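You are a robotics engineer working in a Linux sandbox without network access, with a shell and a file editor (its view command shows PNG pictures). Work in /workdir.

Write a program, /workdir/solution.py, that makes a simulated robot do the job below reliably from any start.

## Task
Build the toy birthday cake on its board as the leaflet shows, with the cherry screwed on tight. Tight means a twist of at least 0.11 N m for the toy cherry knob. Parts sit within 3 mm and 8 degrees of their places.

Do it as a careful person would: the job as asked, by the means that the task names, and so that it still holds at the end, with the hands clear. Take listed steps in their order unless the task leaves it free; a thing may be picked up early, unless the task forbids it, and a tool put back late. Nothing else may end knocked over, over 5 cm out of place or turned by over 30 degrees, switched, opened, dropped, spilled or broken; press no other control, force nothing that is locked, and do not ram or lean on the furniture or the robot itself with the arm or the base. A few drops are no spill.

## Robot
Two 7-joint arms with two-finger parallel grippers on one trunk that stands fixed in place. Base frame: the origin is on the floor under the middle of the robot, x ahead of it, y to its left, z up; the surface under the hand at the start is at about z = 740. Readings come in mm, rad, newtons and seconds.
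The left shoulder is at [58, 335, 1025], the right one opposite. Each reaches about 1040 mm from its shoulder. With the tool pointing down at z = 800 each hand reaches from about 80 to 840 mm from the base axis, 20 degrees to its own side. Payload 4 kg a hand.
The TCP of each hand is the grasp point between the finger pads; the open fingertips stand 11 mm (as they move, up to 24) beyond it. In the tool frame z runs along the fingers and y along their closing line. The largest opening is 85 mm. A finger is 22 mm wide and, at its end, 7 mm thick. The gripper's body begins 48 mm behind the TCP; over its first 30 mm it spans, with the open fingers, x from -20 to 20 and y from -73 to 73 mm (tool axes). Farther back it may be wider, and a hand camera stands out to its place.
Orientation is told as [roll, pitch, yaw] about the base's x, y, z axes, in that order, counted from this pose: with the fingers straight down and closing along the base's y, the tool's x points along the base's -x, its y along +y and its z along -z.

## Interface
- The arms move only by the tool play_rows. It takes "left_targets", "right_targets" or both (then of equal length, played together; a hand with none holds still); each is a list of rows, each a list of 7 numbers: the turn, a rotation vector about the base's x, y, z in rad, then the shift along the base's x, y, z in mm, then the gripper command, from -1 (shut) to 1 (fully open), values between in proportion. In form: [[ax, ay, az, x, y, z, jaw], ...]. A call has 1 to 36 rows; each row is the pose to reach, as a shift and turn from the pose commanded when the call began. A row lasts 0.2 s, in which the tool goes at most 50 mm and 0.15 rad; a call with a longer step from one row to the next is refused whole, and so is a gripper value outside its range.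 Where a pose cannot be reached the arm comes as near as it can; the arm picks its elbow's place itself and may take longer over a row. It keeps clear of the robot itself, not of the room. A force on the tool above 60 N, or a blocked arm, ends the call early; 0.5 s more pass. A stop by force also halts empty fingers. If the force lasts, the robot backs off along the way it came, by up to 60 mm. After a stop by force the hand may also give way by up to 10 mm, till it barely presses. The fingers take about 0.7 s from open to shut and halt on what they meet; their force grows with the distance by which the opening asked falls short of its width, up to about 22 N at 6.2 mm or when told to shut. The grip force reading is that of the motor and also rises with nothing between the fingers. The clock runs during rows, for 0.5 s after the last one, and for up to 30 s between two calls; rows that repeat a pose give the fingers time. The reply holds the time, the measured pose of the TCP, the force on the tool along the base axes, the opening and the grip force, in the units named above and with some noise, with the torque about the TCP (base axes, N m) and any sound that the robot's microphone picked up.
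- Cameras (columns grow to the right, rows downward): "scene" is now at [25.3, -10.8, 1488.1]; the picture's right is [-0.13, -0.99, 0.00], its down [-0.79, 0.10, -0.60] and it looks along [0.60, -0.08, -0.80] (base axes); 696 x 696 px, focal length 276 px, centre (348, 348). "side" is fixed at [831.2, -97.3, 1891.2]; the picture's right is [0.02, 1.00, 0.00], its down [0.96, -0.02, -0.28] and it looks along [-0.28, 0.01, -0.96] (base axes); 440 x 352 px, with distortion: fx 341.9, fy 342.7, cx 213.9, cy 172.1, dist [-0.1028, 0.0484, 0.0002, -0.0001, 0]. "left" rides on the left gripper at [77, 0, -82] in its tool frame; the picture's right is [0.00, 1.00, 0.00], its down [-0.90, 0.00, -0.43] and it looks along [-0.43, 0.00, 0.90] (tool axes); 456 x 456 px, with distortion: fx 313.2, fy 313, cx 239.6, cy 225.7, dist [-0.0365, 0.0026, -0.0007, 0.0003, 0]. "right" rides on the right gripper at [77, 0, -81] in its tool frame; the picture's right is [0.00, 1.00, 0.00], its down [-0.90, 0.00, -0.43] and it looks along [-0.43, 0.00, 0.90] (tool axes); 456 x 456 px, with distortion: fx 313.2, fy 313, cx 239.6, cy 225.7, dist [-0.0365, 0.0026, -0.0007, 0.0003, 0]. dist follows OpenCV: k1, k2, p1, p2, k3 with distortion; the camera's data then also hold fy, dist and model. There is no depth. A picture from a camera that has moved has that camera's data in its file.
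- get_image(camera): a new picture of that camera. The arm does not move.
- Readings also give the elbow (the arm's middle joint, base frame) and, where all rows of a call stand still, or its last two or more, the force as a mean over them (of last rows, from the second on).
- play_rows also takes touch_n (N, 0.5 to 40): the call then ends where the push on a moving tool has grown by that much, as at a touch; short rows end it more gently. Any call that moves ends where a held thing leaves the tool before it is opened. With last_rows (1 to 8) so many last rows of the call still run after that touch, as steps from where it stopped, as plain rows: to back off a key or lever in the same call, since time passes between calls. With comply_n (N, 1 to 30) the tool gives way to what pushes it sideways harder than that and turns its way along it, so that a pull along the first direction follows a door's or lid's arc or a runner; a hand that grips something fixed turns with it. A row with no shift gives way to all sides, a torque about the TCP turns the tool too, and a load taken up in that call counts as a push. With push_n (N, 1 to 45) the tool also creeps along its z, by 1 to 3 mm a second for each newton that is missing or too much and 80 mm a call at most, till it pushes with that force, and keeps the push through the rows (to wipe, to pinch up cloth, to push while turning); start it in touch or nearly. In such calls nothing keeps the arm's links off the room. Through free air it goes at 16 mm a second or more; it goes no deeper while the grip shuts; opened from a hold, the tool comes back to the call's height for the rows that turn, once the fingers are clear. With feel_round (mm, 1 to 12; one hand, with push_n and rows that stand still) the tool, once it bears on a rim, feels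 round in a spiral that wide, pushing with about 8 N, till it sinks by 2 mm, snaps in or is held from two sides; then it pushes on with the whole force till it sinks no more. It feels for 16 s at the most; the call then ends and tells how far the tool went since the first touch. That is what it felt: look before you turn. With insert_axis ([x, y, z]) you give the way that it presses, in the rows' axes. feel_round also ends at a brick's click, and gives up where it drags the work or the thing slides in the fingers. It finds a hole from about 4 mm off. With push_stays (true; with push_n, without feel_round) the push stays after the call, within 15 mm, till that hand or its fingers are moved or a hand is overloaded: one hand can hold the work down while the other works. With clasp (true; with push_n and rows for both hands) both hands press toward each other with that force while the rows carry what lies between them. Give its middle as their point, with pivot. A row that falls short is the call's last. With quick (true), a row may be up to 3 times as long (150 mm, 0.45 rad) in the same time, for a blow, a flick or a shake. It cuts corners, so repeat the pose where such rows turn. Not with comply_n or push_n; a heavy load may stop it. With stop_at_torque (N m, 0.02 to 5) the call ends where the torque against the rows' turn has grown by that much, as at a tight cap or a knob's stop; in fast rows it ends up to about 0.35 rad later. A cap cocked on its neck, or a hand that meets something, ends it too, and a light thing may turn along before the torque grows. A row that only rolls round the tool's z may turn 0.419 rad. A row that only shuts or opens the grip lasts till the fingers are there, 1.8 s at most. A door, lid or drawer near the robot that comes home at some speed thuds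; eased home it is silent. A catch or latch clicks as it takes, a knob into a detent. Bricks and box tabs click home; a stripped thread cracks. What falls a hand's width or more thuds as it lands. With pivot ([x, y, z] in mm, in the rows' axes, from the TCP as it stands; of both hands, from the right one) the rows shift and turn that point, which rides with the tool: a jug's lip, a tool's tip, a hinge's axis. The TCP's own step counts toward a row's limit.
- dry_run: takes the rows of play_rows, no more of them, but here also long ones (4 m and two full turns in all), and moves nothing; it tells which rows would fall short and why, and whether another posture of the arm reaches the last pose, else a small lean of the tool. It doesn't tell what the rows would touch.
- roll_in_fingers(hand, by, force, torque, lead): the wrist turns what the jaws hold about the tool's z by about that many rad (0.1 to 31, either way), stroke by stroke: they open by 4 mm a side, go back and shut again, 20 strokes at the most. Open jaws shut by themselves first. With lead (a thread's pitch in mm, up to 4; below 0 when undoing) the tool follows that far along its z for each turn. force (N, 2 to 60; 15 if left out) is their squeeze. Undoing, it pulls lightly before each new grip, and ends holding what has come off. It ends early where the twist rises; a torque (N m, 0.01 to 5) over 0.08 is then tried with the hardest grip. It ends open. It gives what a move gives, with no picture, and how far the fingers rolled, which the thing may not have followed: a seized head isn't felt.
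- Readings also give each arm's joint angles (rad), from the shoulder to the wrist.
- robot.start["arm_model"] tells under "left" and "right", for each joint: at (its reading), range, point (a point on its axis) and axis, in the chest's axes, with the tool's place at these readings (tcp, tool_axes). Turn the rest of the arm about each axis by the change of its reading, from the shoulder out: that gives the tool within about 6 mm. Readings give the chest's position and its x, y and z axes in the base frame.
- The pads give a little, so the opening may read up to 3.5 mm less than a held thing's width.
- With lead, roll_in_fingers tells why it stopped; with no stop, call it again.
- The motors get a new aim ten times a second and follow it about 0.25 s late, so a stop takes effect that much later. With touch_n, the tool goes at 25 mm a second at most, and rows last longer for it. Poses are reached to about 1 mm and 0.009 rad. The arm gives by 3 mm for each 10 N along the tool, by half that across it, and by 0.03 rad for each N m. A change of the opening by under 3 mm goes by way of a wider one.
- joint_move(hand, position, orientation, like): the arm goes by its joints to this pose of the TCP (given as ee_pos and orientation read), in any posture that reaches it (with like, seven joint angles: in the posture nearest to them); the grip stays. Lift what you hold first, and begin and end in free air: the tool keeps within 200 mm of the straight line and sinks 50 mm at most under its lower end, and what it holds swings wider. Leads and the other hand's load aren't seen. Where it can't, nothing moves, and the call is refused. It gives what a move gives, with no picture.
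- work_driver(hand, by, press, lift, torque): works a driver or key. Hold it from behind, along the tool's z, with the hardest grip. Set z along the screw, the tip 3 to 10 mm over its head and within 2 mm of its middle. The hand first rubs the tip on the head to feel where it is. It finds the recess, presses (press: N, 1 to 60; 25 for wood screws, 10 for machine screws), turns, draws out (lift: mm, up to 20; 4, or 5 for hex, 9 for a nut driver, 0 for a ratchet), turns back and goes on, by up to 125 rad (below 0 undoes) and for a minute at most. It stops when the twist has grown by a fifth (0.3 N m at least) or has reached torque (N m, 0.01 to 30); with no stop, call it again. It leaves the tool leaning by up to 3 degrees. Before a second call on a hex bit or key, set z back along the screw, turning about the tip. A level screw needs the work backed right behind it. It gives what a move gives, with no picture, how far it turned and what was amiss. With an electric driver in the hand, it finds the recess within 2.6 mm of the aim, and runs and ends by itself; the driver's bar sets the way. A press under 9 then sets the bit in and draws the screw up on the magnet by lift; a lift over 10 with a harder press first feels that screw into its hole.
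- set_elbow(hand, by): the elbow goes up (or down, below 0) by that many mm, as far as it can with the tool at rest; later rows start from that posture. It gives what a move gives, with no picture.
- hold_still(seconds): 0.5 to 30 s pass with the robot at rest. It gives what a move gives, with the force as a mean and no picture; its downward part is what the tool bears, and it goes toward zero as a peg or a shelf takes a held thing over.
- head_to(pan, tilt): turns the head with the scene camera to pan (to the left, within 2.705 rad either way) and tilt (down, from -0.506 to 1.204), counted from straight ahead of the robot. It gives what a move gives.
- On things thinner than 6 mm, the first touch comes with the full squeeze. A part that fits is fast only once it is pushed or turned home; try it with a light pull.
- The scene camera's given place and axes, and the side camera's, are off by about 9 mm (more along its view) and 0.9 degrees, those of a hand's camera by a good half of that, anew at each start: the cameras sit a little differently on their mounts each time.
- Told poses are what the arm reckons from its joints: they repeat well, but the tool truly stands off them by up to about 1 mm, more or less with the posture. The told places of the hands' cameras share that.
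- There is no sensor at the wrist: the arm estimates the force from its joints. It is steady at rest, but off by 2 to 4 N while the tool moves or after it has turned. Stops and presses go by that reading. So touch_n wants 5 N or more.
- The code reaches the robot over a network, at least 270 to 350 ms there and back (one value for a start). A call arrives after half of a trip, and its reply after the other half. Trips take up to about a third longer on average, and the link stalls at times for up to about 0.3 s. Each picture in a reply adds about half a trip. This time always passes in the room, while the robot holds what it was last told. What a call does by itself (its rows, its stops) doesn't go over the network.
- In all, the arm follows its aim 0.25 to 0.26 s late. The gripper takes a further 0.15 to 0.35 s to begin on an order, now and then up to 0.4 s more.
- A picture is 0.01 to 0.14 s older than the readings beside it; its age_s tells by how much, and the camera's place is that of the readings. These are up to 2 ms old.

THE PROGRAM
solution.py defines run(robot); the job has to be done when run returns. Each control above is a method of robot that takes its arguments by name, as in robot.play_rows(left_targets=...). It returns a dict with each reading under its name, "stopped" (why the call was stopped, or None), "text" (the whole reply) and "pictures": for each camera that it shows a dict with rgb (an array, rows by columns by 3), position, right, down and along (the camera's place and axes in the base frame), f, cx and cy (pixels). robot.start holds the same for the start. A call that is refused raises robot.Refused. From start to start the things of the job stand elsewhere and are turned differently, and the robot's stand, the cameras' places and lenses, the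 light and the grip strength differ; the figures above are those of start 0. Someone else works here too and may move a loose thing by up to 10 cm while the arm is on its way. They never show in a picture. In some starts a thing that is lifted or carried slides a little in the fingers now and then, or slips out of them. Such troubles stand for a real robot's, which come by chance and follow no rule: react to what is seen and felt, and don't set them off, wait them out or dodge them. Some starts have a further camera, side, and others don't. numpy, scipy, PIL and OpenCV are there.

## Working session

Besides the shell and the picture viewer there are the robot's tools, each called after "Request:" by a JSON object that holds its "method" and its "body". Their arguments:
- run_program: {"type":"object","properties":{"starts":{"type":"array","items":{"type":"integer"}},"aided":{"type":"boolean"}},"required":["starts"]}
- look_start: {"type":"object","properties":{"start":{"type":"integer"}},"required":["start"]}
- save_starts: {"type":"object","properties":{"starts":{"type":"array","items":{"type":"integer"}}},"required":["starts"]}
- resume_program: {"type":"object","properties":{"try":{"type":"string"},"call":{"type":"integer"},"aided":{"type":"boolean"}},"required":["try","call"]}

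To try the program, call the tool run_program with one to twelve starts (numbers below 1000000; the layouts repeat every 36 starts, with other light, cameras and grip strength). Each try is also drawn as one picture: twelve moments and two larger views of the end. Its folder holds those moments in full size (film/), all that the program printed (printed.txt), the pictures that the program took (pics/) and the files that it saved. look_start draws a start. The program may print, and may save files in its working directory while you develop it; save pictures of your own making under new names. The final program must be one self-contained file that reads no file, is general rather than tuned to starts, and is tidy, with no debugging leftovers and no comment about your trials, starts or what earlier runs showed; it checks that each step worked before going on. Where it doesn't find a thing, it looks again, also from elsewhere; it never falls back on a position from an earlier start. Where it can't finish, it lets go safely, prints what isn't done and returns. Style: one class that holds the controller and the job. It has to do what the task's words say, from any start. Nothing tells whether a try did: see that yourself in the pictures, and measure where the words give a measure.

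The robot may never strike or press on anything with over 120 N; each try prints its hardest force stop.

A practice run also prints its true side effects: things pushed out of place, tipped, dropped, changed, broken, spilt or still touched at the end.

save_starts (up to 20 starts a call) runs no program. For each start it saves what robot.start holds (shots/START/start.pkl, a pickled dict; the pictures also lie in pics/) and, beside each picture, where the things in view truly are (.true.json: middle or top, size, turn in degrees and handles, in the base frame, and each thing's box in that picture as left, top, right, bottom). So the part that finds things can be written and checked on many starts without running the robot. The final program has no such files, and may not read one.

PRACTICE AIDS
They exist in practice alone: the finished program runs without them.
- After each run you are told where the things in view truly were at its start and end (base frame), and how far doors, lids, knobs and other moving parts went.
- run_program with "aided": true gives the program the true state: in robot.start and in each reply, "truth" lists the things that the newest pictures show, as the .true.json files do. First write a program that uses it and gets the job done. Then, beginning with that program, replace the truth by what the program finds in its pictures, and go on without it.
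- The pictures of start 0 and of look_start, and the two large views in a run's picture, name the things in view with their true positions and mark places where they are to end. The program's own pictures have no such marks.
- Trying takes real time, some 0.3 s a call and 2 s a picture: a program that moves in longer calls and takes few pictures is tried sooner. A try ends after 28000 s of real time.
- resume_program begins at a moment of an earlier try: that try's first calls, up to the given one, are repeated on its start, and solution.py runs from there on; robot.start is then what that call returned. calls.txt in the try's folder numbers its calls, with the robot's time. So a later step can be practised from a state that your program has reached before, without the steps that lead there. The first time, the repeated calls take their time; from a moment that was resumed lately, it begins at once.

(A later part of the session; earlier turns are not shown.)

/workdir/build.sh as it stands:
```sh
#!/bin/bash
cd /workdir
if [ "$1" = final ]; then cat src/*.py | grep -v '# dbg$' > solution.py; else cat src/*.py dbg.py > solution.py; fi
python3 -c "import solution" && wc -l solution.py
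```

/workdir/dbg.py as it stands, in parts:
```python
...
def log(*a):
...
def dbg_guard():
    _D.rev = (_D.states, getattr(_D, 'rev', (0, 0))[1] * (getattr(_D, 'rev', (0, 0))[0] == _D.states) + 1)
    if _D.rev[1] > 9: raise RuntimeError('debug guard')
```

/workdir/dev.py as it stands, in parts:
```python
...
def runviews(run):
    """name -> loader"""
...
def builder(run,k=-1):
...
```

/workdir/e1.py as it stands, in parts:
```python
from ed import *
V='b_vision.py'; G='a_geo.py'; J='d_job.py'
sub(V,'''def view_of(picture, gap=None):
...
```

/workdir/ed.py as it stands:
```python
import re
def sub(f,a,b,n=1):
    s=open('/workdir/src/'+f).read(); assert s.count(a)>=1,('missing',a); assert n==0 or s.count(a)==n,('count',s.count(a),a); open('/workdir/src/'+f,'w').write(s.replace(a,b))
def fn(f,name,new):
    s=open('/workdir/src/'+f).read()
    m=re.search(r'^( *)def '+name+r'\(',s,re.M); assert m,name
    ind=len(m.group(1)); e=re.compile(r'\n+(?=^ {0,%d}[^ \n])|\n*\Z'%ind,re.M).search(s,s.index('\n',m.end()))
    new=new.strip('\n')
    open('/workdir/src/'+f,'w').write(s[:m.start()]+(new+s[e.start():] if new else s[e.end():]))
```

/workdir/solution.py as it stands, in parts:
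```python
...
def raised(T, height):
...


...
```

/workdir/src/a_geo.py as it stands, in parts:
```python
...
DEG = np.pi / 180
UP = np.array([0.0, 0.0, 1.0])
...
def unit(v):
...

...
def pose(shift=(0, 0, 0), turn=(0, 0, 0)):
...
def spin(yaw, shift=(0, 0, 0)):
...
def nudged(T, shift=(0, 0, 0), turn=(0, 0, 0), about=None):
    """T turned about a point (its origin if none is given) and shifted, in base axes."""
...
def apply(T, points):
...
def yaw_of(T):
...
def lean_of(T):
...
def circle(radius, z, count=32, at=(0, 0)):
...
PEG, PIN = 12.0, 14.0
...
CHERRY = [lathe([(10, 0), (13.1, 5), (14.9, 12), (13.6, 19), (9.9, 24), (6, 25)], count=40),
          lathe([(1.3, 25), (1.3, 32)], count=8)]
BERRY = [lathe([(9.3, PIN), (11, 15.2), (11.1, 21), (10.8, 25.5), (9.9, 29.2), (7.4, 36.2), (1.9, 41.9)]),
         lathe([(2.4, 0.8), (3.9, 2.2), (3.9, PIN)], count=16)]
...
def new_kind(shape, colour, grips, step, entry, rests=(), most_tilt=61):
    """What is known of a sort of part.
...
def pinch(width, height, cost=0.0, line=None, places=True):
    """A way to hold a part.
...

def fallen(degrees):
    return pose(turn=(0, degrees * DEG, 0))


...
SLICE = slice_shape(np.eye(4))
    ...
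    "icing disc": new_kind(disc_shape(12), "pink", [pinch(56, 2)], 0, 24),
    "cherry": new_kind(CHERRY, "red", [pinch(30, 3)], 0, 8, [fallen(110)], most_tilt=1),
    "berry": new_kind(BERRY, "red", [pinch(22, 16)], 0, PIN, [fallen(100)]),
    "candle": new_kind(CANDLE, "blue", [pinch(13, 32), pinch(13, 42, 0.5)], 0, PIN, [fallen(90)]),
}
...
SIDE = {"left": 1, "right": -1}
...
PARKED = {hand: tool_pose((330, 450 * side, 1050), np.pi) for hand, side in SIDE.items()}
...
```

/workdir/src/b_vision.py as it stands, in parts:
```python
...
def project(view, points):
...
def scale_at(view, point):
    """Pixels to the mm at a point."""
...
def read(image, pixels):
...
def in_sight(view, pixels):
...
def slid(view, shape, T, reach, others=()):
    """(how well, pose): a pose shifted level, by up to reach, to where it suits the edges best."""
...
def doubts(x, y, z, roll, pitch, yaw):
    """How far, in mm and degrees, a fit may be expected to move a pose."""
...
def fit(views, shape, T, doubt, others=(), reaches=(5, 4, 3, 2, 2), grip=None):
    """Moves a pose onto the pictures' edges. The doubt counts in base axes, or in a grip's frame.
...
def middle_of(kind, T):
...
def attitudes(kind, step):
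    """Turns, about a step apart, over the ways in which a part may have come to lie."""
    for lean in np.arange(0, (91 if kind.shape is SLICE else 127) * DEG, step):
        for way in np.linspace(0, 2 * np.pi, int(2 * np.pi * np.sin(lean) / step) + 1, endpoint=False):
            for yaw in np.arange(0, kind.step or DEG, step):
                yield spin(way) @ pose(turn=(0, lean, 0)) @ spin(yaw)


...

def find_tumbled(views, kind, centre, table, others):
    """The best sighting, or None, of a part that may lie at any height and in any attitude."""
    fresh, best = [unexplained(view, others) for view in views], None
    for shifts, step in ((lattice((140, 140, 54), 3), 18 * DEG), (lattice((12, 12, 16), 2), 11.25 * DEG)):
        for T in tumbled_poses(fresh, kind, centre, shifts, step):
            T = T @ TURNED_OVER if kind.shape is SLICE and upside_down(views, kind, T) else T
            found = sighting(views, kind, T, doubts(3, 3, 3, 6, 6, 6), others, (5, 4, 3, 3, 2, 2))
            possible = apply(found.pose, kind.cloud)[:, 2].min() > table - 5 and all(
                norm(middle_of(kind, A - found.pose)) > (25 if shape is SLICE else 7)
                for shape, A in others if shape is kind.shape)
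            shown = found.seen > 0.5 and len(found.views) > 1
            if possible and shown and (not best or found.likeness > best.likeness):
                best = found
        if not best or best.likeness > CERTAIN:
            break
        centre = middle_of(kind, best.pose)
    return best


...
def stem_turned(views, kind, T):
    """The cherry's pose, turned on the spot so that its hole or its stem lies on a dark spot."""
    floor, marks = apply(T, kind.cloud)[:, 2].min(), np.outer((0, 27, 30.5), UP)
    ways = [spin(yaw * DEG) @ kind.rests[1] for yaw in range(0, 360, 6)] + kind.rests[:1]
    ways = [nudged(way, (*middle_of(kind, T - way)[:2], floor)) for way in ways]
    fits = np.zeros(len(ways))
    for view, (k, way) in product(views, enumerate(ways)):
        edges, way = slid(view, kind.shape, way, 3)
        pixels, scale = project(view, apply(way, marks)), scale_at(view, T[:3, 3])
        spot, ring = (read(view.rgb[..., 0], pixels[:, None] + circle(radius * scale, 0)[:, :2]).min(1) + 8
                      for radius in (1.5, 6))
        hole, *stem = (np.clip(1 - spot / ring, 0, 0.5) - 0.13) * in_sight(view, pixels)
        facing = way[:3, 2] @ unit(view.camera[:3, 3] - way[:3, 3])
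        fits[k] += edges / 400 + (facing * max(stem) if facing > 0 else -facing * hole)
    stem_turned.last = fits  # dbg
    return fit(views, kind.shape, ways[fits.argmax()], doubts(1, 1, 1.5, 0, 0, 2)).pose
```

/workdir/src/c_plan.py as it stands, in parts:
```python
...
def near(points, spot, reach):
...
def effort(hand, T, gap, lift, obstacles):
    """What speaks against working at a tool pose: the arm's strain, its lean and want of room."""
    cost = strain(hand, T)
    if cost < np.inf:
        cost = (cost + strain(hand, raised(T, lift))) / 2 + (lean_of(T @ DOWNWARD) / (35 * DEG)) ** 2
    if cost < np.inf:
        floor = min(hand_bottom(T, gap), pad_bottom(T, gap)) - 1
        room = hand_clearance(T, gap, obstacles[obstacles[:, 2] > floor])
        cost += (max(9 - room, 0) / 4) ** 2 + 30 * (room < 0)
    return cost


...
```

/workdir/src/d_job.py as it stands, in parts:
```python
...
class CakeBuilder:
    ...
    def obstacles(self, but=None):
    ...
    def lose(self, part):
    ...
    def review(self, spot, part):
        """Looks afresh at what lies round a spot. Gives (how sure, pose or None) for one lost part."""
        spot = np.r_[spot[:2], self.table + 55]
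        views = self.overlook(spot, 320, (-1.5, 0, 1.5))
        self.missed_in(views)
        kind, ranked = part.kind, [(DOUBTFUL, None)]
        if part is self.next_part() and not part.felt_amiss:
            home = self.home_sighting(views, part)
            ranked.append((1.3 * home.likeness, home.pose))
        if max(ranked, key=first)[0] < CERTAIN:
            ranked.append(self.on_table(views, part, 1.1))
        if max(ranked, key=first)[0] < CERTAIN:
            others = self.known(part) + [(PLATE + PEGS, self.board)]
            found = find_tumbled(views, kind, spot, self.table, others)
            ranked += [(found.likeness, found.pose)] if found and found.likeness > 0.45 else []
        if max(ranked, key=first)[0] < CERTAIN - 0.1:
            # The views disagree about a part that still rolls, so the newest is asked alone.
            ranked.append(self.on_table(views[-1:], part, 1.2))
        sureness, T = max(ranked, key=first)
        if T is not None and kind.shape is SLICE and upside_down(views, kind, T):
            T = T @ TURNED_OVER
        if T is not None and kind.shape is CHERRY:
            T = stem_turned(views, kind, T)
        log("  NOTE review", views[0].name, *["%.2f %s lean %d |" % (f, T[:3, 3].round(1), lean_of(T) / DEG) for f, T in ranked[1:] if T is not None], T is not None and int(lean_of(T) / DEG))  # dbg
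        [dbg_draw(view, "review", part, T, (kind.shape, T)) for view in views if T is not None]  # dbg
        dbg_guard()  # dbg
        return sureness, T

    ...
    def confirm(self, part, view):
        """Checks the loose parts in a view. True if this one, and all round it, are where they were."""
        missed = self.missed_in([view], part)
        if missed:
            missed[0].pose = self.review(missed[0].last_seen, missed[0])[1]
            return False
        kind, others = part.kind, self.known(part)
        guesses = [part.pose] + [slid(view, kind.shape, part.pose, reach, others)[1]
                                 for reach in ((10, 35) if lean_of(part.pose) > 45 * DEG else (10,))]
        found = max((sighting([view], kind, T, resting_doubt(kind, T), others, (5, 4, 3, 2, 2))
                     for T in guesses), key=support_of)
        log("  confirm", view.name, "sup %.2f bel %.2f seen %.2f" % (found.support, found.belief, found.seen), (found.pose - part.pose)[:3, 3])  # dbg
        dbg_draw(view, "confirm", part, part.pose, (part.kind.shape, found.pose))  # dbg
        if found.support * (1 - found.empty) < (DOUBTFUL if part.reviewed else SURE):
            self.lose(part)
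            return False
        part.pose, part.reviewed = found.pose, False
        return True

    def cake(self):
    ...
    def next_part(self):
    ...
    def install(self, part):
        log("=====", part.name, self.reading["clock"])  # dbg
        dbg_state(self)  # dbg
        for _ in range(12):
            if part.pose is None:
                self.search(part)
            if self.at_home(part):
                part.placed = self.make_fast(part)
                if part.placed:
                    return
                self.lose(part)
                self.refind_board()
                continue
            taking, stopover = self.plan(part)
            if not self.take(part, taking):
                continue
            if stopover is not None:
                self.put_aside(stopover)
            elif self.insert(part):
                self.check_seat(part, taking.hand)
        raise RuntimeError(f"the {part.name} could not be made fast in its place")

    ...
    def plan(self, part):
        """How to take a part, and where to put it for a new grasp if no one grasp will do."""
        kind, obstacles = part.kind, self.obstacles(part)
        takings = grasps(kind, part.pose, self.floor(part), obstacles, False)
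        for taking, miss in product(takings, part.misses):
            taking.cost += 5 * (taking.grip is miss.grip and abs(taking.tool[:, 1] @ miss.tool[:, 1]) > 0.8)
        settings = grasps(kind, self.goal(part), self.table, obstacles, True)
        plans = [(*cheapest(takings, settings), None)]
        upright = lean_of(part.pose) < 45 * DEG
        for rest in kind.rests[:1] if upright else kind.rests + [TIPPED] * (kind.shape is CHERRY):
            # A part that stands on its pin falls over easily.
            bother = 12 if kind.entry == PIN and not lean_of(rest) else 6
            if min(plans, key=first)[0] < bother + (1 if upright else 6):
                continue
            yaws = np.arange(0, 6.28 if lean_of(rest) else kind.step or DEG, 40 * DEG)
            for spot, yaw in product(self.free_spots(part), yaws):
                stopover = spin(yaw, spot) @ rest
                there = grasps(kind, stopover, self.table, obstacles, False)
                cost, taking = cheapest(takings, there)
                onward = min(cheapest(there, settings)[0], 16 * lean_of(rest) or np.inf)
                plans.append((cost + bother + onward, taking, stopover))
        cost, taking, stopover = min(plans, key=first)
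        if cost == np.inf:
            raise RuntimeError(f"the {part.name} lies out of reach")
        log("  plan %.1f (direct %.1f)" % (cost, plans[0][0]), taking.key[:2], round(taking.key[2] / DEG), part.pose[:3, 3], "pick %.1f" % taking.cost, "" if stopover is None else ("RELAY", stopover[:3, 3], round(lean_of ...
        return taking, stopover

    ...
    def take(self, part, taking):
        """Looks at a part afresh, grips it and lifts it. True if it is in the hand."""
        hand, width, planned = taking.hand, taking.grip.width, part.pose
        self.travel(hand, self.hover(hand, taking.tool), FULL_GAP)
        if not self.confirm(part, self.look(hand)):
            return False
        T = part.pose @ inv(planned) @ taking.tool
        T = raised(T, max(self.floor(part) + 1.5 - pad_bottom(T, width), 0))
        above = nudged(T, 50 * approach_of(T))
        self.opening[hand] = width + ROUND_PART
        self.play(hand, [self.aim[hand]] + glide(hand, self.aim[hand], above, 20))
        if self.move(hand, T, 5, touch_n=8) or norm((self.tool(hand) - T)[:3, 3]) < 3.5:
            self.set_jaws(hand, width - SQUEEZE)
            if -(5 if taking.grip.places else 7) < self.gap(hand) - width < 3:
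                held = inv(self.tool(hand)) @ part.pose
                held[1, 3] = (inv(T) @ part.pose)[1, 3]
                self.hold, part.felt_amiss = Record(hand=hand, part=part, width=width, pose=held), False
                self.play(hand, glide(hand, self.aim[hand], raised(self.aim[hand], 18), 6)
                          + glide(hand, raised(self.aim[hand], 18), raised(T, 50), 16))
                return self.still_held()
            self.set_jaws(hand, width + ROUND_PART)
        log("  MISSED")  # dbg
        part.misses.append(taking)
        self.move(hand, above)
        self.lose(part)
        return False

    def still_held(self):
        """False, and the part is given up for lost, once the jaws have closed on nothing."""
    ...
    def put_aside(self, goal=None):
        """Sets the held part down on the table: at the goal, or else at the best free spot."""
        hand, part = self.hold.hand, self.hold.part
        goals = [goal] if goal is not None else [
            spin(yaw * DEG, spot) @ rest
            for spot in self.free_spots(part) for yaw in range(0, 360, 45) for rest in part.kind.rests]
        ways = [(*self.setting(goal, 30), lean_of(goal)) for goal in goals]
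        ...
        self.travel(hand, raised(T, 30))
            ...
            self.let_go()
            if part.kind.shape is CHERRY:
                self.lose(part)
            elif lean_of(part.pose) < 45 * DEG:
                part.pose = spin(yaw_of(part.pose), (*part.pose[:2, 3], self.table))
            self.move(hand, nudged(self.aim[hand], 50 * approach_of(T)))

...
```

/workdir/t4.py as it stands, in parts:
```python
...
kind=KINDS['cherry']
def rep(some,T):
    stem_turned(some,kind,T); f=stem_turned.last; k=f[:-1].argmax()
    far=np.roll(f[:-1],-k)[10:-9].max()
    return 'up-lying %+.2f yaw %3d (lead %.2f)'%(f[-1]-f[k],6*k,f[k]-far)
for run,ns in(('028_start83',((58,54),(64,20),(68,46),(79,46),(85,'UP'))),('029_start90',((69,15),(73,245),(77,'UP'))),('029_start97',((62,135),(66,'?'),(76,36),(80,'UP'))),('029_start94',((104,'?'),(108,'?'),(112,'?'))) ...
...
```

```bash
cd /workdir && python3 - <<'E'
from ed import *
sub('b_vision.py','for radius in (1.5, 6))','for radius in (1.7, 7.5))',1)
E
OMP_NUM_THREADS=1 python3 t4.py all | sed 's/up-lying //g; s/_start/_/g; s/0[0-9][0-9]_[0-9]* close +0.[34][0-9]; //g'
```

```text
028_83 58 54 	 -0.35 yaw  48 (lead 0.20) | close -0.30 yaw  54 (lead 0.19) | all -0.69 yaw  54 (lead 0.42)
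028_83 64 20 	 -0.31 yaw 324 (lead 0.05) | close -0.12 yaw  24 (lead 0.04) | all -0.45 yaw  12 (lead 0.20)
028_83 68 46 	 -0.53 yaw  48 (lead 0.32) | close -0.12 yaw  48 (lead 0.05) | all -0.61 yaw  42 (lead 0.34)
028_83 79 46 	 -0.57 yaw  48 (lead 0.32) | close -0.13 yaw  54 (lead 0.04) | all -0.68 yaw  54 (lead 0.38)
028_83 85 UP 	 +0.04 yaw 246 (lead 0.02) | close +0.41 yaw 168 (lead 0.00) | all +0.37 yaw 246 (lead 0.02)
029_90 69 15 	 -0.30 yaw  30 (lead 0.08) | close -0.54 yaw   6 (lead 0.34) | all -0.84 yaw  30 (lead 0.48)
029_90 73 245 	 -0.39 yaw 246 (lead 0.17) | close -0.16 yaw 240 (lead 0.05) | all -0.79 yaw 240 (lead 0.51)
029_90 77 UP 	 +0.14 yaw   0 (lead 0.00) | close +0.41 yaw  42 (lead 0.00) | all +0.57 yaw  42 (lead 0.01)
029_97 62 135 	 -0.22 yaw  78 (lead 0.15) | close -0.21 yaw 300 (lead 0.09) | all -0.42 yaw  78 (lead 0.15)
029_97 66 ? 	 -0.24 yaw 336 (lead 0.05) | close -0.14 yaw 342 (lead 0.08) | all -0.36 yaw 336 (lead 0.12)
029_97 76 36 	 -0.39 yaw  42 (lead 0.16) | close -0.11 yaw  54 (lead 0.04) | all -0.45 yaw  42 (lead 0.21)
029_97 80 UP 	 -0.16 yaw  42 (lead 0.01) | close +0.40 yaw  42 (lead 0.02) | all +0.23 yaw  42 (lead 0.04)
029_94 104 ? 	 -0.47 yaw 168 (lead 0.03) | close -0.09 yaw  42 (lead 0.01) | all -0.53 yaw 162 (lead 0.03)
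029_94 108 ? 	 -0.63 yaw  60 (lead 0.21) | close -0.14 yaw  60 (lead 0.03) | all -0.72 yaw  60 (lead 0.22)
029_94 112 ? 	 -0.63 yaw  60 (lead 0.21) | close -0.12 yaw  42 (lead 0.05) | all -0.65 yaw  54 (lead 0.10)
REV 38 +0.16; REV 52 +0.13; REV 29 +0.16; REV 30 +0.27; 027_67 close +0.17; REV 29 +0.36; REV 36 +0.18; REV 55 +0.20; REV 50 +0.02; REV 60 +0.22; REV 30 +0.17; 028_84 close +0.13; REV 40 +0.11; REV 34 +0.11; REV 44 +0.34; REV 26 +0.33; REV 62 +0.41; REV 40 +0.33; REV 50 +0.67; REV 42 +0.12; REV 59 -0.03; REV 33 +0.13; REV 43 +0.22; REV 47 +0.13; REV 55 +0.09; 029_96 close +0.22; 
```

```bash
cd /workdir && python3 - <<'E'
from ed import *
fn('b_vision.py','stem_turned','''def stem_turned(views, kind, T, keep=0.0):
    """The cherry's pose, turned on the spot so that its hole or its stem lies on a dark spot.

    keep: how much speaks for the attitude that it is taken to have.
    """
    ways = [spin(yaw * DEG) @ fallen(lean) for lean in (106, 122) for yaw in range(0, 360, 6)] + [fallen(0)]
    ways = [nudged(way, middle_of(kind, T - way)) for way in ways]
    fits = [keep * way[:3, 2] @ T[:3, 2] for way in ways]
    for view, (k, way) in product(views, enumerate(ways)):
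        edges, way = slid(view, kind.shape, way, 3)
        marks = project(view, apply(way, np.outer((0, 27, 30.5), UP)))
        around = circle(scale_at(view, T[:3, 3]), 0)[:, None, :2]
        spot, ring = (read(view.rgb[..., 0], marks + np.vstack(radii) * around).min(0) + 8
                      for radii in ((1.7, 1, 1), (7.5, 4.5, 4.5)))
        hole, *stem = (np.clip(1 - spot / ring, 0, 0.5) - 0.13) * in_sight(view, marks)
        facing = way[:3, 2] @ unit(view.camera[:3, 3] - way[:3, 3])
        fits[k] += edges / 400 + (facing * max(stem) if facing > 0 else -facing * hole)
    stem_turned.last = np.array(fits)  # dbg
    return fit(views, kind.shape, ways[np.argmax(fits)], doubts(1, 1, 1.5, 0, 0, 2)).pose
''')
E
python3 - <<'E'
s=open('t4.py').read()
s=s.replace("f=stem_turned.last; k=f[:-1].argmax()","f=stem_turned.last; L=f[:-1].argmax()//60; f=np.r_[np.maximum(f[:60],f[60:120]),f[-1]]; k=f[:-1].argmax()").replace("(lead %.2f)'%(f[-1]-f[k],6*k,f[k]-far)","(lead %.2f) L%d'%(f[-1]-f[k],6*k,f[k]-far,L)")
open('t4.py','w').write(s)
E
OMP_NUM_THREADS=1 python3 t4.py all | sed 's/up-lying //g; s/_start/_/g; s/0[0-9][0-9]_[0-9]* close +0.[34][0-9]; //g'
```

```text
028_83 58 54 	 -0.36 yaw  66 (lead 0.20) L1 | close -0.37 yaw  42 (lead 0.25) L1 | all -0.72 yaw  66 (lead 0.47) L1
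028_83 64 20 	 -0.35 yaw 222 (lead 0.03) L1 | close -0.13 yaw  24 (lead 0.04) L0 | all -0.44 yaw  24 (lead 0.17) L0
028_83 68 46 	 -0.53 yaw  42 (lead 0.32) L1 | close -0.10 yaw  36 (lead 0.01) L1 | all -0.61 yaw  48 (lead 0.29) L0
028_83 79 46 	 -0.61 yaw  54 (lead 0.38) L1 | close -0.13 yaw  54 (lead 0.03) L0 | all -0.66 yaw  54 (lead 0.34) L0
028_83 85 UP 	 +0.36 yaw 246 (lead 0.02) L0 | close +0.40 yaw 174 (lead 0.00) L0 | all +0.56 yaw  42 (lead 0.01) L0
029_90 69 15 	 -0.26 yaw   6 (lead 0.05) L0 | close -0.51 yaw  18 (lead 0.40) L0 | all -0.79 yaw   6 (lead 0.49) L0
029_90 73 245 	 -0.86 yaw 234 (lead 0.66) L1 | close -0.25 yaw 258 (lead 0.15) L1 | all -1.11 yaw 234 (lead 0.84) L1
029_90 77 UP 	 +0.24 yaw 162 (lead 0.01) L0 | close +0.40 yaw  24 (lead 0.00) L1 | all +0.40 yaw 228 (lead 0.00) L0
029_97 62 135 	 -0.09 yaw   0 (lead 0.02) L0 | close -0.52 yaw 102 (lead 0.29) L1 | all -0.57 yaw 102 (lead 0.37) L1
029_97 66 ? 	 -0.27 yaw 336 (lead 0.07) L0 | close -0.15 yaw 342 (lead 0.05) L0 | all -0.43 yaw 336 (lead 0.15) L0
029_97 76 36 	 -0.36 yaw  36 (lead 0.15) L0 | close -0.06 yaw 144 (lead 0.02) L0 | all -0.39 yaw  42 (lead 0.14) L1
029_97 80 UP 	 +0.07 yaw  30 (lead 0.00) L0 | close +0.39 yaw  36 (lead 0.01) L0 | all +0.53 yaw  36 (lead 0.02) L0
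029_94 104 ? 	 -0.45 yaw 168 (lead 0.01) L0 | close -0.08 yaw 330 (lead 0.01) L0 | all -0.54 yaw 162 (lead 0.02) L0
029_94 108 ? 	 -0.58 yaw  60 (lead 0.20) L0 | close -0.07 yaw  54 (lead 0.00) L1 | all -0.62 yaw  60 (lead 0.15) L0
029_94 112 ? 	 -0.60 yaw  60 (lead 0.16) L1 | close -0.08 yaw 324 (lead 0.00) L0 | all -0.63 yaw  66 (lead 0.11) L0
REV 38 +0.24; REV 52 +0.13; REV 29 +0.39; REV 30 +0.41; 027_67 close +0.22; REV 29 +0.15; REV 36 +0.10; REV 55 +0.42; REV 50 +0.16; REV 60 +0.31; REV 30 +0.18; 028_84 close +0.24; REV 40 +0.33; REV 34 +0.44; REV 44 +0.47; REV 26 +0.50; REV 62 +0.38; REV 40 +0.39; REV 50 +0.71; REV 42 +0.04; REV 59 -0.04; 029_94 close +0.28; REV 33 +0.22; REV 43 +0.15; REV 47 +0.13; REV 55 +0.13; 029_96 close +0.23; 
```

```bash
cd /workdir && python3 - <<'E'
from ed import *
sub('d_job.py','''        part.pose, part.reviewed = found.pose, False
        return True
''','''        turned = stem_turned([view], kind, found.pose, 0.04) if kind.shape is CHERRY else found.pose
        if turned[:3, 2] @ found.pose[:3, 2] < 0.85:
            log("  NOTE cherry turned", int(lean_of(turned) / DEG))  # dbg
            part.pose = turned
            return False
        part.pose, part.reviewed = found.pose, False
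        return True
''',1)
sub('d_job.py','''            ranked += [(found.likeness, found.pose)] if found and found.likeness > 0.45 else []
''','''            if found and found.likeness > 0.45:
                props = near(self.obstacles(), middle_of(kind, found.pose), kind.radius + kind.height / 2)
                ranked.append((found.likeness * (1 if len(props) else 0.75), found.pose))
''',1)
sub('d_job.py','''            if part.kind.shape is CHERRY:
                self.lose(part)
            elif lean_of(part.pose) < 45 * DEG:
                part.pose = spin(yaw_of(part.pose), (*part.pose[:2, 3], self.table))
''','''            if lean_of(part.pose) < 10 * DEG:
                part.pose = spin(yaw_of(part.pose), (*part.pose[:2, 3], self.table))
            elif lean_of(part.pose) < 45 * DEG:
                self.lose(part)
''',1)
sub('d_job.py','''        for _ in range(12):
            if part.pose is None:''','''        for _ in range(16):
            if part.pose is None:''',1)
sub('d_job.py','''        if cost == np.inf:
            raise RuntimeError(f"the {part.name} lies out of reach")
''','''        if taking is None: return None, None  # dbg
''',1)
sub('d_job.py','''        cost, taking, stopover = min(plans, key=first)
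''','''        _, taking, stopover = min(plans, key=first)
        cost = _  # dbg
''',1)
sub('d_job.py','''            if not self.take(part, taking):
                continue
            if stopover is not None:
''','''            if taking is None:
                print(f"The {part.name} seems to lie out of reach.")
                self.lose(part)
            elif not self.take(part, taking):
                continue
            elif stopover is not None:
''',1)
sub('d_job.py','"""How to take a part, and where to put it for a new grasp if no one grasp will do."""','"""How to take a part (None if it can\'t be), and where to put it for a new grasp if need be."""',1)
sub('b_vision.py','(91 if kind.shape is SLICE else 127)','(91 if kind.radius > 20 else 127)',1)
sub('b_vision.py','''            possible = apply(found.pose, kind.cloud)[:, 2].min() > table - 5 and all(
                norm(middle_of(kind, A - found.pose)) > (25 if shape is SLICE else 7)
                for shape, A in others if shape is kind.shape)
            shown = found.seen > 0.5 and len(found.views) > 1
            if possible and shown and (not best or found.likeness > best.likeness):
''','''            shown = found.seen > 0.5 and len(found.views) > 1
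            if shown and has_room(kind, found.pose, table, others) and (
                    not best or found.likeness > best.likeness):
''',1)
sub('b_vision.py','''def find_tumbled(''','''def has_room(kind, T, table, others):
    """Whether a part can have this pose without sinking into the table or into another thing."""
    corners = apply(T, kind.shape[0].corners)
    for shape, A in others:
        if shape is kind.shape and norm(middle_of(kind, A - T)) < (25 if shape is SLICE else 7):
            return False
        if any(body.opaque and (apply(inv(A), corners) @ body.normals.T - body.offsets).max(1).min() < -5
               for body in shape):
            return False
    return apply(T, kind.cloud)[:, 2].min() > table - 5


def find_tumbled(''',1)
sub('a_geo.py','''def fallen(degrees):''','''def endwise(width, middle, height, cost):
    """A way to lift a lying part by its two ends."""
    return pinch(width, height, cost, pose(middle * UP, (0, -np.pi / 2, 0)), False)


def fallen(degrees):''',1)
sub('a_geo.py','''    "cherry": new_kind(CHERRY, "red", [pinch(30, 3)], 0, 8, [fallen(110)], most_tilt=1),
    "berry": new_kind(BERRY, "red", [pinch(22, 16)], 0, PIN, [fallen(100)]),''','''    "cherry": new_kind(CHERRY, "red", [pinch(30, 3), endwise(30, 14, -8, 3)], 0, 8, [fallen(110)], 1),
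    "berry": new_kind(BERRY, "red", [pinch(22, 16), endwise(42, 21, -8, 6)], 0, PIN, [fallen(100)]),''',1)
E
./build.sh
cat > t2.py <<'E'
from dev import *
import dev
for n in('dbg_draw','dbg_guard','dbg_state'): setattr(dev,n,lambda *a:None)
dev.log=lambda *a: print(*a) if 'NOTE' in a[0] or 'plan' in a[0] else None
for run,n0,spot in (('029_start88',57,(608,-109)),('029_start94',108,(522,-78)),('028_start74',56,(619,-50)),('028_start78',42,(672,-202)),('028_start79',74,(586,-12)),('028_start84',56,(590,-97))):
    get,st=runviews(run)
    s=builder(run,-1); part=s.next_part(); s.lose(part)
    vs=[get(n0+i) for i in range(3)]
    s.overlook=lambda *a:vs
    t=time.time(); r=s.review(np.array(spot),part); print(run,part.name,'->',r[0],time.time()-t)
    if r[1] is not None:
        part.pose=r[1]; s.aim={h:PARKED[h] for h in SIDE}; t=time.time(); s.plan(part); print(time.time()-t)
# parts lying tangentially on the rim
s=builder('029_start91',-1)
for name in('cherry','berry','candle'):
    part=[p for p in s.parts if p.name==name][-1]; keep=part.pose; part.placed=False
    for a in (20,140,250):
        T=spin((a+90)*DEG)@part.kind.rests[1]; T=nudged(T,s.board[:3,3]+[100*np.cos(a*DEG),100*np.sin(a*DEG),30]-middle_of(part.kind,T)*[1,1,0])
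        part.pose=T; print(name,a,end=''); s.plan(part)
    part.pose=keep
E
OMP_NUM_THREADS=1 python3 t2.py
```

```text
1888 solution.py
  NOTE review p57 0.07 [619.7 -49.8 829.3] lean 0 | 0.67 [ 608.2 -109.1  806.3] lean 3 | 3
029_start88 cream disc -> 0.667228274874432 4.384934425354004
  plan 0.1 (direct 0.1) ('right', 0) 0 [ 608.17 -109.14  806.34] pick 0.1 
0.5058143138885498
  NOTE review p108 0.12 [620.3 -99.5 866.1] lean 0 | 0.78 [524.5 -76.3 791.1] lean 126 | 122
029_start94 cherry -> 0.7771584947811113 2.411479949951172
  plan 57.1 (direct inf) ('left', 0) -82 [523.21 -76.45 790.54] pick 47.3 ('RELAY', array([400.  , -90.  , 743.29]), 20)
8.222900867462158
  NOTE review p56 0.23 [620.1 -51.  836.5] lean 0 | 0.85 [ 617.4 -121.6  805.2] lean 0 | 0
028_start74 sponge disc -> 0.8469805265296022 4.106688976287842
  plan 0.0 (direct 0.0) ('right', 0) 0 [ 617.39 -121.58  805.22] pick 0.0 
0.9444417953491211
  NOTE review p42 0.17 [620.8  48.7 820.1] lean 0 | 0.75 [ 672.5 -202.4  748.8] lean 19 | 19
028_start78 jam disc -> 0.7527240944313569 2.5304081439971924
  plan 0.3 (direct 0.3) ('right', 0) -15 [ 672.51 -202.43  748.82] pick 0.1 
0.28406405448913574
  NOTE review p74 0.03 [ 619.8 -152.1  792.2] lean 0 | 0.72 [585.2 -11.4 769.4] lean 3 | 3
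028_start79 berry -> 0.7192245840263011 3.067936420440674
  plan 0.9 (direct 0.9) ('right', 0) 0 [585.16 -11.36 769.44] pick 0.4 
1.0085487365722656
  NOTE review p56 0.20 [620.4 -49.9 870.8] lean 0 | 0.82 [596.9 -88.6 823.7] lean 122 | 0
028_start84 cherry -> 0.820480299994879 2.697622776031494
  plan 0.0 (direct 0.0) ('right', 0) 0 [590.95 -97.1  805.33] pick 0.0 
0.4526395797729492
cherry 20  plan 51.8 (direct inf) ('left', 1) -7 [718.13 -26.65 789.11] pick 9.9 ('RELAY', array([490.  , 140.  , 759.11]), 110)
cherry 140  plan 51.3 (direct inf) ('right', 1) -7 [551.09  23.46 789.11] pick 9.5 ('RELAY', array([490.  , 140.  , 759.11]), 110)
cherry 250  plan 51.5 (direct inf) ('right', 1) -7 [ 574.9  -139.76  789.11] pick 9.7 ('RELAY', array([410.  ,  90.  , 759.11]), 110)
berry 20  plan 25.7 (direct 100.1) ('right', 1) -7 [723.52 -41.48 784.89] pick 8.2 ('RELAY', array([490.  , 140.  , 754.89]), 100)
berry 140  plan 25.7 (direct 100.6) ('right', 1) 22 [561.23  35.55 784.89] pick 7.8 ('RELAY', array([410.  , -90.  , 754.89]), 100)
berry 250  plan 25.5 (direct inf) ('right', 1) -7 [ 560.07 -134.37  784.89] pick 7.9 ('RELAY', array([410.  , -90.  , 754.89]), 100)
candle 20  plan 57.7 (direct 101.3) ('left', 1) -68 [726.08 -48.5  776.33] pick 44.9 ('RELAY', array([410.  , -90.  , 746.33]), 90)
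candle 140  plan 58.1 (direct 101.4) ('right', 1) 68 [566.03  41.28 776.33] pick 45.6 ('RELAY', array([490.  , 140.  , 746.33]), 90)
candle 250  plan 52.4 (direct 52.4) ('right', 1) -60 [ 553.05 -131.81  776.33] pick 46.3 
```

```bash
cd /workdir && cat runs/02[4-9]*/log.txt | awk '/^  setting/{print int($2/5)*5}' | sort -n | uniq -c; cat runs/02[4-9]*/log.txt | grep -o "pick [0-9.]*" | awk '{print int($2/5)*5}' | sort -n | uniq -c; grep -H "pick [3-9][0-9]\." runs/02[4-9]*/log.txt | grep -v start94 | cut -c1-150
python3 - <<'E'
from ed import *
sub('c_plan.py','+ 30 * (room < 0)','+ 30 * (room < 0) + 30 * (room < -3)',1)
E
sed -i "s/(('029_start88',57,(608,-109)),\(('029_start94',108,(522,-78))\),.*):$/(\1,):/" t2.py; OMP_NUM_THREADS=1 python3 t2.py
```

```text
   1083 0
     14 5
      1 40
   1221 0
     10 5
      1 35
      3 40
      3 45
      1 50
      1 55
      1 60
      1 65
      1 70
      1 75
runs/027_start63/log.txt:  plan 46.3 (direct 46.3) ('left', 0) 38 [777.5 203.2 739.8] pick 40.4 
runs/028_start75/log.txt:  plan 41.7 (direct 41.7) ('left', 1) 22 [812.1 415.3 739.7] pick 40.8 
runs/028_start75/log.txt:  plan 49.3 (direct 54.8) ('left', 2) 22 [816.8 308.1 739.8] pick 40.3 ('RELAY', array([ 380. , -170. ,  739.7]), 0)
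runs/028_start76/log.txt:  plan 52.8 (direct inf) ('left', 0) 120 [788.3 277.4 756.9] pick 39.5 ('RELAY', array([ 380. , -120. ,  755.9]), 100)
runs/029_start92/log.txt:  plan 55.8 (direct 55.8) ('right', 0) -38 [663.3  28.3 801.2] pick 54.5 
runs/029_start92/log.txt:  plan 52.6 (direct 52.6) ('left', 0) -52 [682.   32.8 803.1] pick 45.6 
  NOTE review p108 0.12 [620.3 -99.5 866.1] lean 0 | 0.78 [524.5 -76.3 791.1] lean 126 | 122
029_start94 cherry -> 0.7771584947811113 2.4037256240844727
  plan 85.8 (direct inf) ('left', 1) -7 [523.21 -76.45 790.54] pick 43.9 ('RELAY', array([380.  ,   0.  , 759.07]), 110)
8.164995670318604
cherry 20  plan 51.8 (direct inf) ('left', 1) -7 [718.13 -26.65 789.11] pick 9.9 ('RELAY', array([490.  , 140.  , 759.11]), 110)
cherry 140  plan 51.3 (direct inf) ('right', 1) -7 [551.09  23.46 789.11] pick 9.5 ('RELAY', array([490.  , 140.  , 759.11]), 110)
cherry 250  plan 51.5 (direct inf) ('right', 1) -7 [ 574.9  -139.76  789.11] pick 9.7 ('RELAY', array([410.  ,  90.  , 759.11]), 110)
berry 20  plan 25.7 (direct 160.1) ('right', 1) -7 [723.52 -41.48 784.89] pick 8.2 ('RELAY', array([490.  , 140.  , 754.89]), 100)
berry 140  plan 25.7 (direct 160.6) ('right', 1) 22 [561.23  35.55 784.89] pick 7.8 ('RELAY', array([410.  , -90.  , 754.89]), 100)
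berry 250  plan 25.5 (direct inf) ('right', 1) -7 [ 560.07 -134.37  784.89] pick 7.9 ('RELAY', array([410.  , -90.  , 754.89]), 100)
candle 20  plan 87.7 (direct 161.3) ('left', 1) -68 [726.08 -48.5  776.33] pick 74.9 ('RELAY', array([410.  , -90.  , 746.33]), 90)
candle 140  plan 88.1 (direct 161.4) ('right', 1) 68 [566.03  41.28 776.33] pick 75.6 ('RELAY', array([490.  , 140.  , 746.33]), 90)
candle 250  plan 82.4 (direct 82.4) ('right', 1) -60 [ 553.05 -131.81  776.33] pick 76.3 
```

```bash
cd /workdir && python3 - <<'E'
from ed import *
fn('a_geo.py','endwise','''def endwise(width, middle, lean):
    """A way to lift a part by its two ends where it lies at this lean."""
    return pinch(width, -8, 5, pose(middle * UP) @ fallen(-lean), False)
''')
sub('a_geo.py','endwise(30, 14, -8, 3)','endwise(30, 13, 110)',1)
sub('a_geo.py','endwise(42, 21, -8, 6)','endwise(42, 21, 100)',1)
sub('a_geo.py','''[pinch(13, 32), pinch(13, 42, 0.5)], 0, PIN, [fallen(90)]),''','''[pinch(13, 32), pinch(13, 42, 0.5), endwise(74, 37, 90)], 0, PIN,
                       [fallen(90)]),''',1)
E
grep -n -A5 "^def endwise" src/a_geo.py; OMP_NUM_THREADS=1 python3 t2.py; grep -v '^      ' runs/028_start75/log.txt | grep -v "rolled\|host\|  board\|astray\|found" | cut -c1-150 | awk '/===== pink/{n=1} /===== core/{n=0} n' | head -50
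```

```text
185:def endwise(width, middle, lean):
186-    """A way to lift a part by its two ends where it lies at this lean."""
187-    return pinch(width, -8, 5, pose(middle * UP) @ fallen(-lean), False)
188-
189-
190-def fallen(degrees):
  NOTE review p108 0.12 [620.3 -99.5 866.1] lean 0 | 0.78 [524.5 -76.3 791.1] lean 126 | 122
029_start94 cherry -> 0.7771584947811113 2.514585256576538
  plan 51.0 (direct inf) ('right', 1) -22 [523.21 -76.45 790.54] pick 8.9 ('RELAY', array([630.  , 100.  , 759.07]), 110)
8.062385082244873
cherry 20  plan 48.0 (direct inf) ('right', 1) -7 [718.13 -26.65 789.11] pick 6.2 ('RELAY', array([410.  ,  90.  , 759.11]), 110)
cherry 140  plan 46.8 (direct inf) ('right', 1) 7 [551.09  23.46 789.11] pick 5.0 ('RELAY', array([490.  , 140.  , 759.11]), 110)
cherry 250  plan 46.8 (direct inf) ('right', 1) 7 [ 574.9  -139.76  789.11] pick 5.0 ('RELAY', array([420.  ,   0.  , 759.11]), 110)
berry 20  plan 22.3 (direct 160.1) ('right', 1) -7 [723.52 -41.48 784.89] pick 6.8 ('RELAY', array([490.  , 140.  , 754.89]), 100)
berry 140  plan 20.7 (direct 160.6) ('right', 1) 7 [561.23  35.55 784.89] pick 5.0 ('RELAY', array([490.  , 140.  , 754.89]), 100)
berry 250  plan 20.8 (direct inf) ('right', 1) 7 [ 560.07 -134.37  784.89] pick 5.0 ('RELAY', array([420.  ,   0.  , 754.89]), 100)
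candle 20  plan 21.5 (direct 161.3) ('right', 2) -7 [726.08 -48.5  776.33] pick 5.2 ('RELAY', array([420.  ,   0.  , 746.33]), 90)
candle 140  plan 21.4 (direct 161.4) ('right', 2) 0 [566.03  41.28 776.33] pick 5.0 ('RELAY', array([490.  , 140.  , 746.33]), 90)
candle 250  plan 21.4 (direct 82.4) ('right', 2) 0 [ 553.05 -131.81  776.33] pick 5.0 ('RELAY', array([420.  ,   0.  , 746.33]), 90)
===== pink slice 317.6
  plan 38.7 (direct inf) ('right', 0) 120 [317.8 -70.7 775.7] pick 3.5 ('RELAY', array([460. , 170. , 765.4]), 90)
  confirm p30 sup 0.91 bel 0.91 seen 1.00 [-1.7  0.1  0. ]
  hold p31 0.91 [ 0.2 -0.2  0.3] -0.0 0.91 [ 0.1 -0.3  0.5] -0.4 
  plan 13.9 (direct inf) ('left', 0) -60 [459.9 170.5 768.7] pick 3.9 ('RELAY', array([ 380. , -170. ,  739.7]), 0)
  confirm p32 sup 0.55 bel 0.00 seen 1.00 [6.4 4.1 0. ]
  LOST pink slice [459.9 170.5 768.7]
  NOTE review p33 0.00 [620.  103.5 769.7] lean 0 | 0.90 [461.4 167.6 765.4] lean 90 | 89
  plan 16.5 (direct inf) ('left', 2) -52 [496.7 175.  765.4] pick 5.9 ('RELAY', array([ 380. , -170. ,  739.7]), 0)
  confirm p36 sup 0.92 bel 0.92 seen 1.00 [ 0.4 -0.4  0.4]
  DROPPED
  LOST pink slice [495.9 176.5 788.4]
  NOTE review p37 0.00 [619.4 103.2 769.7] lean 0 | 0.80 [461.7 170.8 765.4] lean 90 | 89
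  plan 16.5 (direct inf) ('left', 2) -52 [496.8 178.8 765.4] pick 5.8 ('RELAY', array([ 380. , -170. ,  739.7]), 0)
  confirm p40 sup 0.92 bel 0.92 seen 1.00 [ 0.6 -0.2  0.6]
  DROPPED
  LOST pink slice [496.1 180.2 785.5]
  NOTE review p41 0.00 [619.6 103.3 769.7] lean 0 | 0.80 [462.8 172.9 765.4] lean 90 | 89
  plan 16.5 (direct inf) ('left', 2) -52 [497.9 181.1 765.4] pick 5.9 ('RELAY', array([ 380. , -170. ,  739.7]), 0)
  confirm p44 sup 0.93 bel 0.93 seen 1.00 [ 0.3 -0.3  0.5]
  DROPPED
  LOST pink slice [497.2 182.  788.9]
  NOTE review p45 0.00 [619.6 103.1 769.7] lean 0 | 0.79 [462.8 177.5 765.4] lean 90 | 89
  plan 15.5 (direct inf) ('right', 0) -60 [497.9 185.5 765.4] pick 5.3 ('RELAY', array([410. ,  90. , 739.7]), 0)
  confirm p48 sup 0.89 bel 0.89 seen 1.00 [-1.1 -0.2  0.1]
  hold p49 0.89 [-0.6 -0.3 -0.2] -0.4 0.89 [-0.7 -0.3 -0.4] -0.5 
  plan 0.7 (direct 0.7) ('left', 0) 0 [410.3  90.1 739.7] pick 0.0 
  confirm p50 sup 0.87 bel 0.87 seen 1.00 [0.3 0.3 0.1]
  setting 0.9
  hold p51 0.84 [ 0.1 -0.1 -0.3] 0.3 0.86 [ 0.3 -0.1 -0.6] 0.4 
  left 1.1  [0. 0.]
  seated p52 sup 0.90 bel 0.90 seen 0.78 [ 0.6 -0.5  0. ] lean 0.0 | sup 0.91 bel 0.91 seen 0.82 [ 1.1 -0.2  0.6] lean 0.6 |
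===== pink slice 718.1
  plan 49.3 (direct 54.8) ('left', 2) 22 [816.8 308.1 739.8] pick 40.3 ('RELAY', array([ 380. , -170. ,  739.7]), 0)
  confirm p53 sup 0.80 bel 0.54 seen 1.00 [-0.1 -0.4  0.1]
  hold p54 0.83 [ 0.7  0.  -0.6] -0.1 0.86 [ 1.   0.1 -0.8] -0.2 
  plan 1.0 (direct 1.0) ('left', 0) 0 [ 379.7 -170.1  739.7] pick 0.0 
  confirm p55 sup 0.89 bel 0.89 seen 1.00 [0.8 1.  0.1]
  setting 0.9
  hold p56 0.81 [ 0.   0.  -0.4] 0.2 0.82 [ 0.2  0.1 -0.7] 0.1 
  left 0.1  [0. 0.]
  seated p57 sup 0.82 bel 0.82 seen 0.82 [ 0.8 -0.2  0.1] lean 0.0 | sup 0.91 bel 0.91 seen 0.82 [ 1.6 -1.3  1.6] lean 0.9 |
===== pink slice 796.9
  plan 1.0 (direct 1.0) ('right', 0) 0 [ 726.7 -161.2  739.8] pick 0.0 
  confirm p58 sup 0.88 bel 0.87 seen 1.00 [ 0.1 -0.1 -0.2]
  setting 1.0
  hold p59 0.85 [ 0.6  0.  -0.3] 0.3 0.85 [ 0.8  0.  -0.5] 0.3 
  left 0.6  [0. 0.]
  seated p60 sup 0.94 bel 0.94 seen 0.78 [-0.2  0.8 -0. ] lean 0.0 | sup 0.94 bel 0.93 seen 0.82 [-0.   1.1 -0.1] lean 0.7 |
```

```bash
cd /workdir && python3 - <<'E'
from ed import *
sub('d_job.py','''raised(T, 50), 16))
                return self.still_held()
''','''raised(T, 50), 16))
                if not self.still_held():
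                    part.misses.append(taking)
                return self.hold is not None
''',1)
E
sed -i 's/if _D.rev\[1\] > 9:/if _D.rev[1] > 11:/' dbg.py
./build.sh; python3 -m pyflakes solution.py 2>/dev/null | head; python3 -c "import runpy; runpy.run_path('solution.py')"
echo '{"p": [0.05,0.05,0.05,0.08,0.08,0.08,0.15,0.1,0.1,0.1,0.1,0.1,0.5,0.2,0.2,0.2,0.2,0.2,0.2], "r": [10, 150]}' > drops.json
```

```text
1891 solution.py
```

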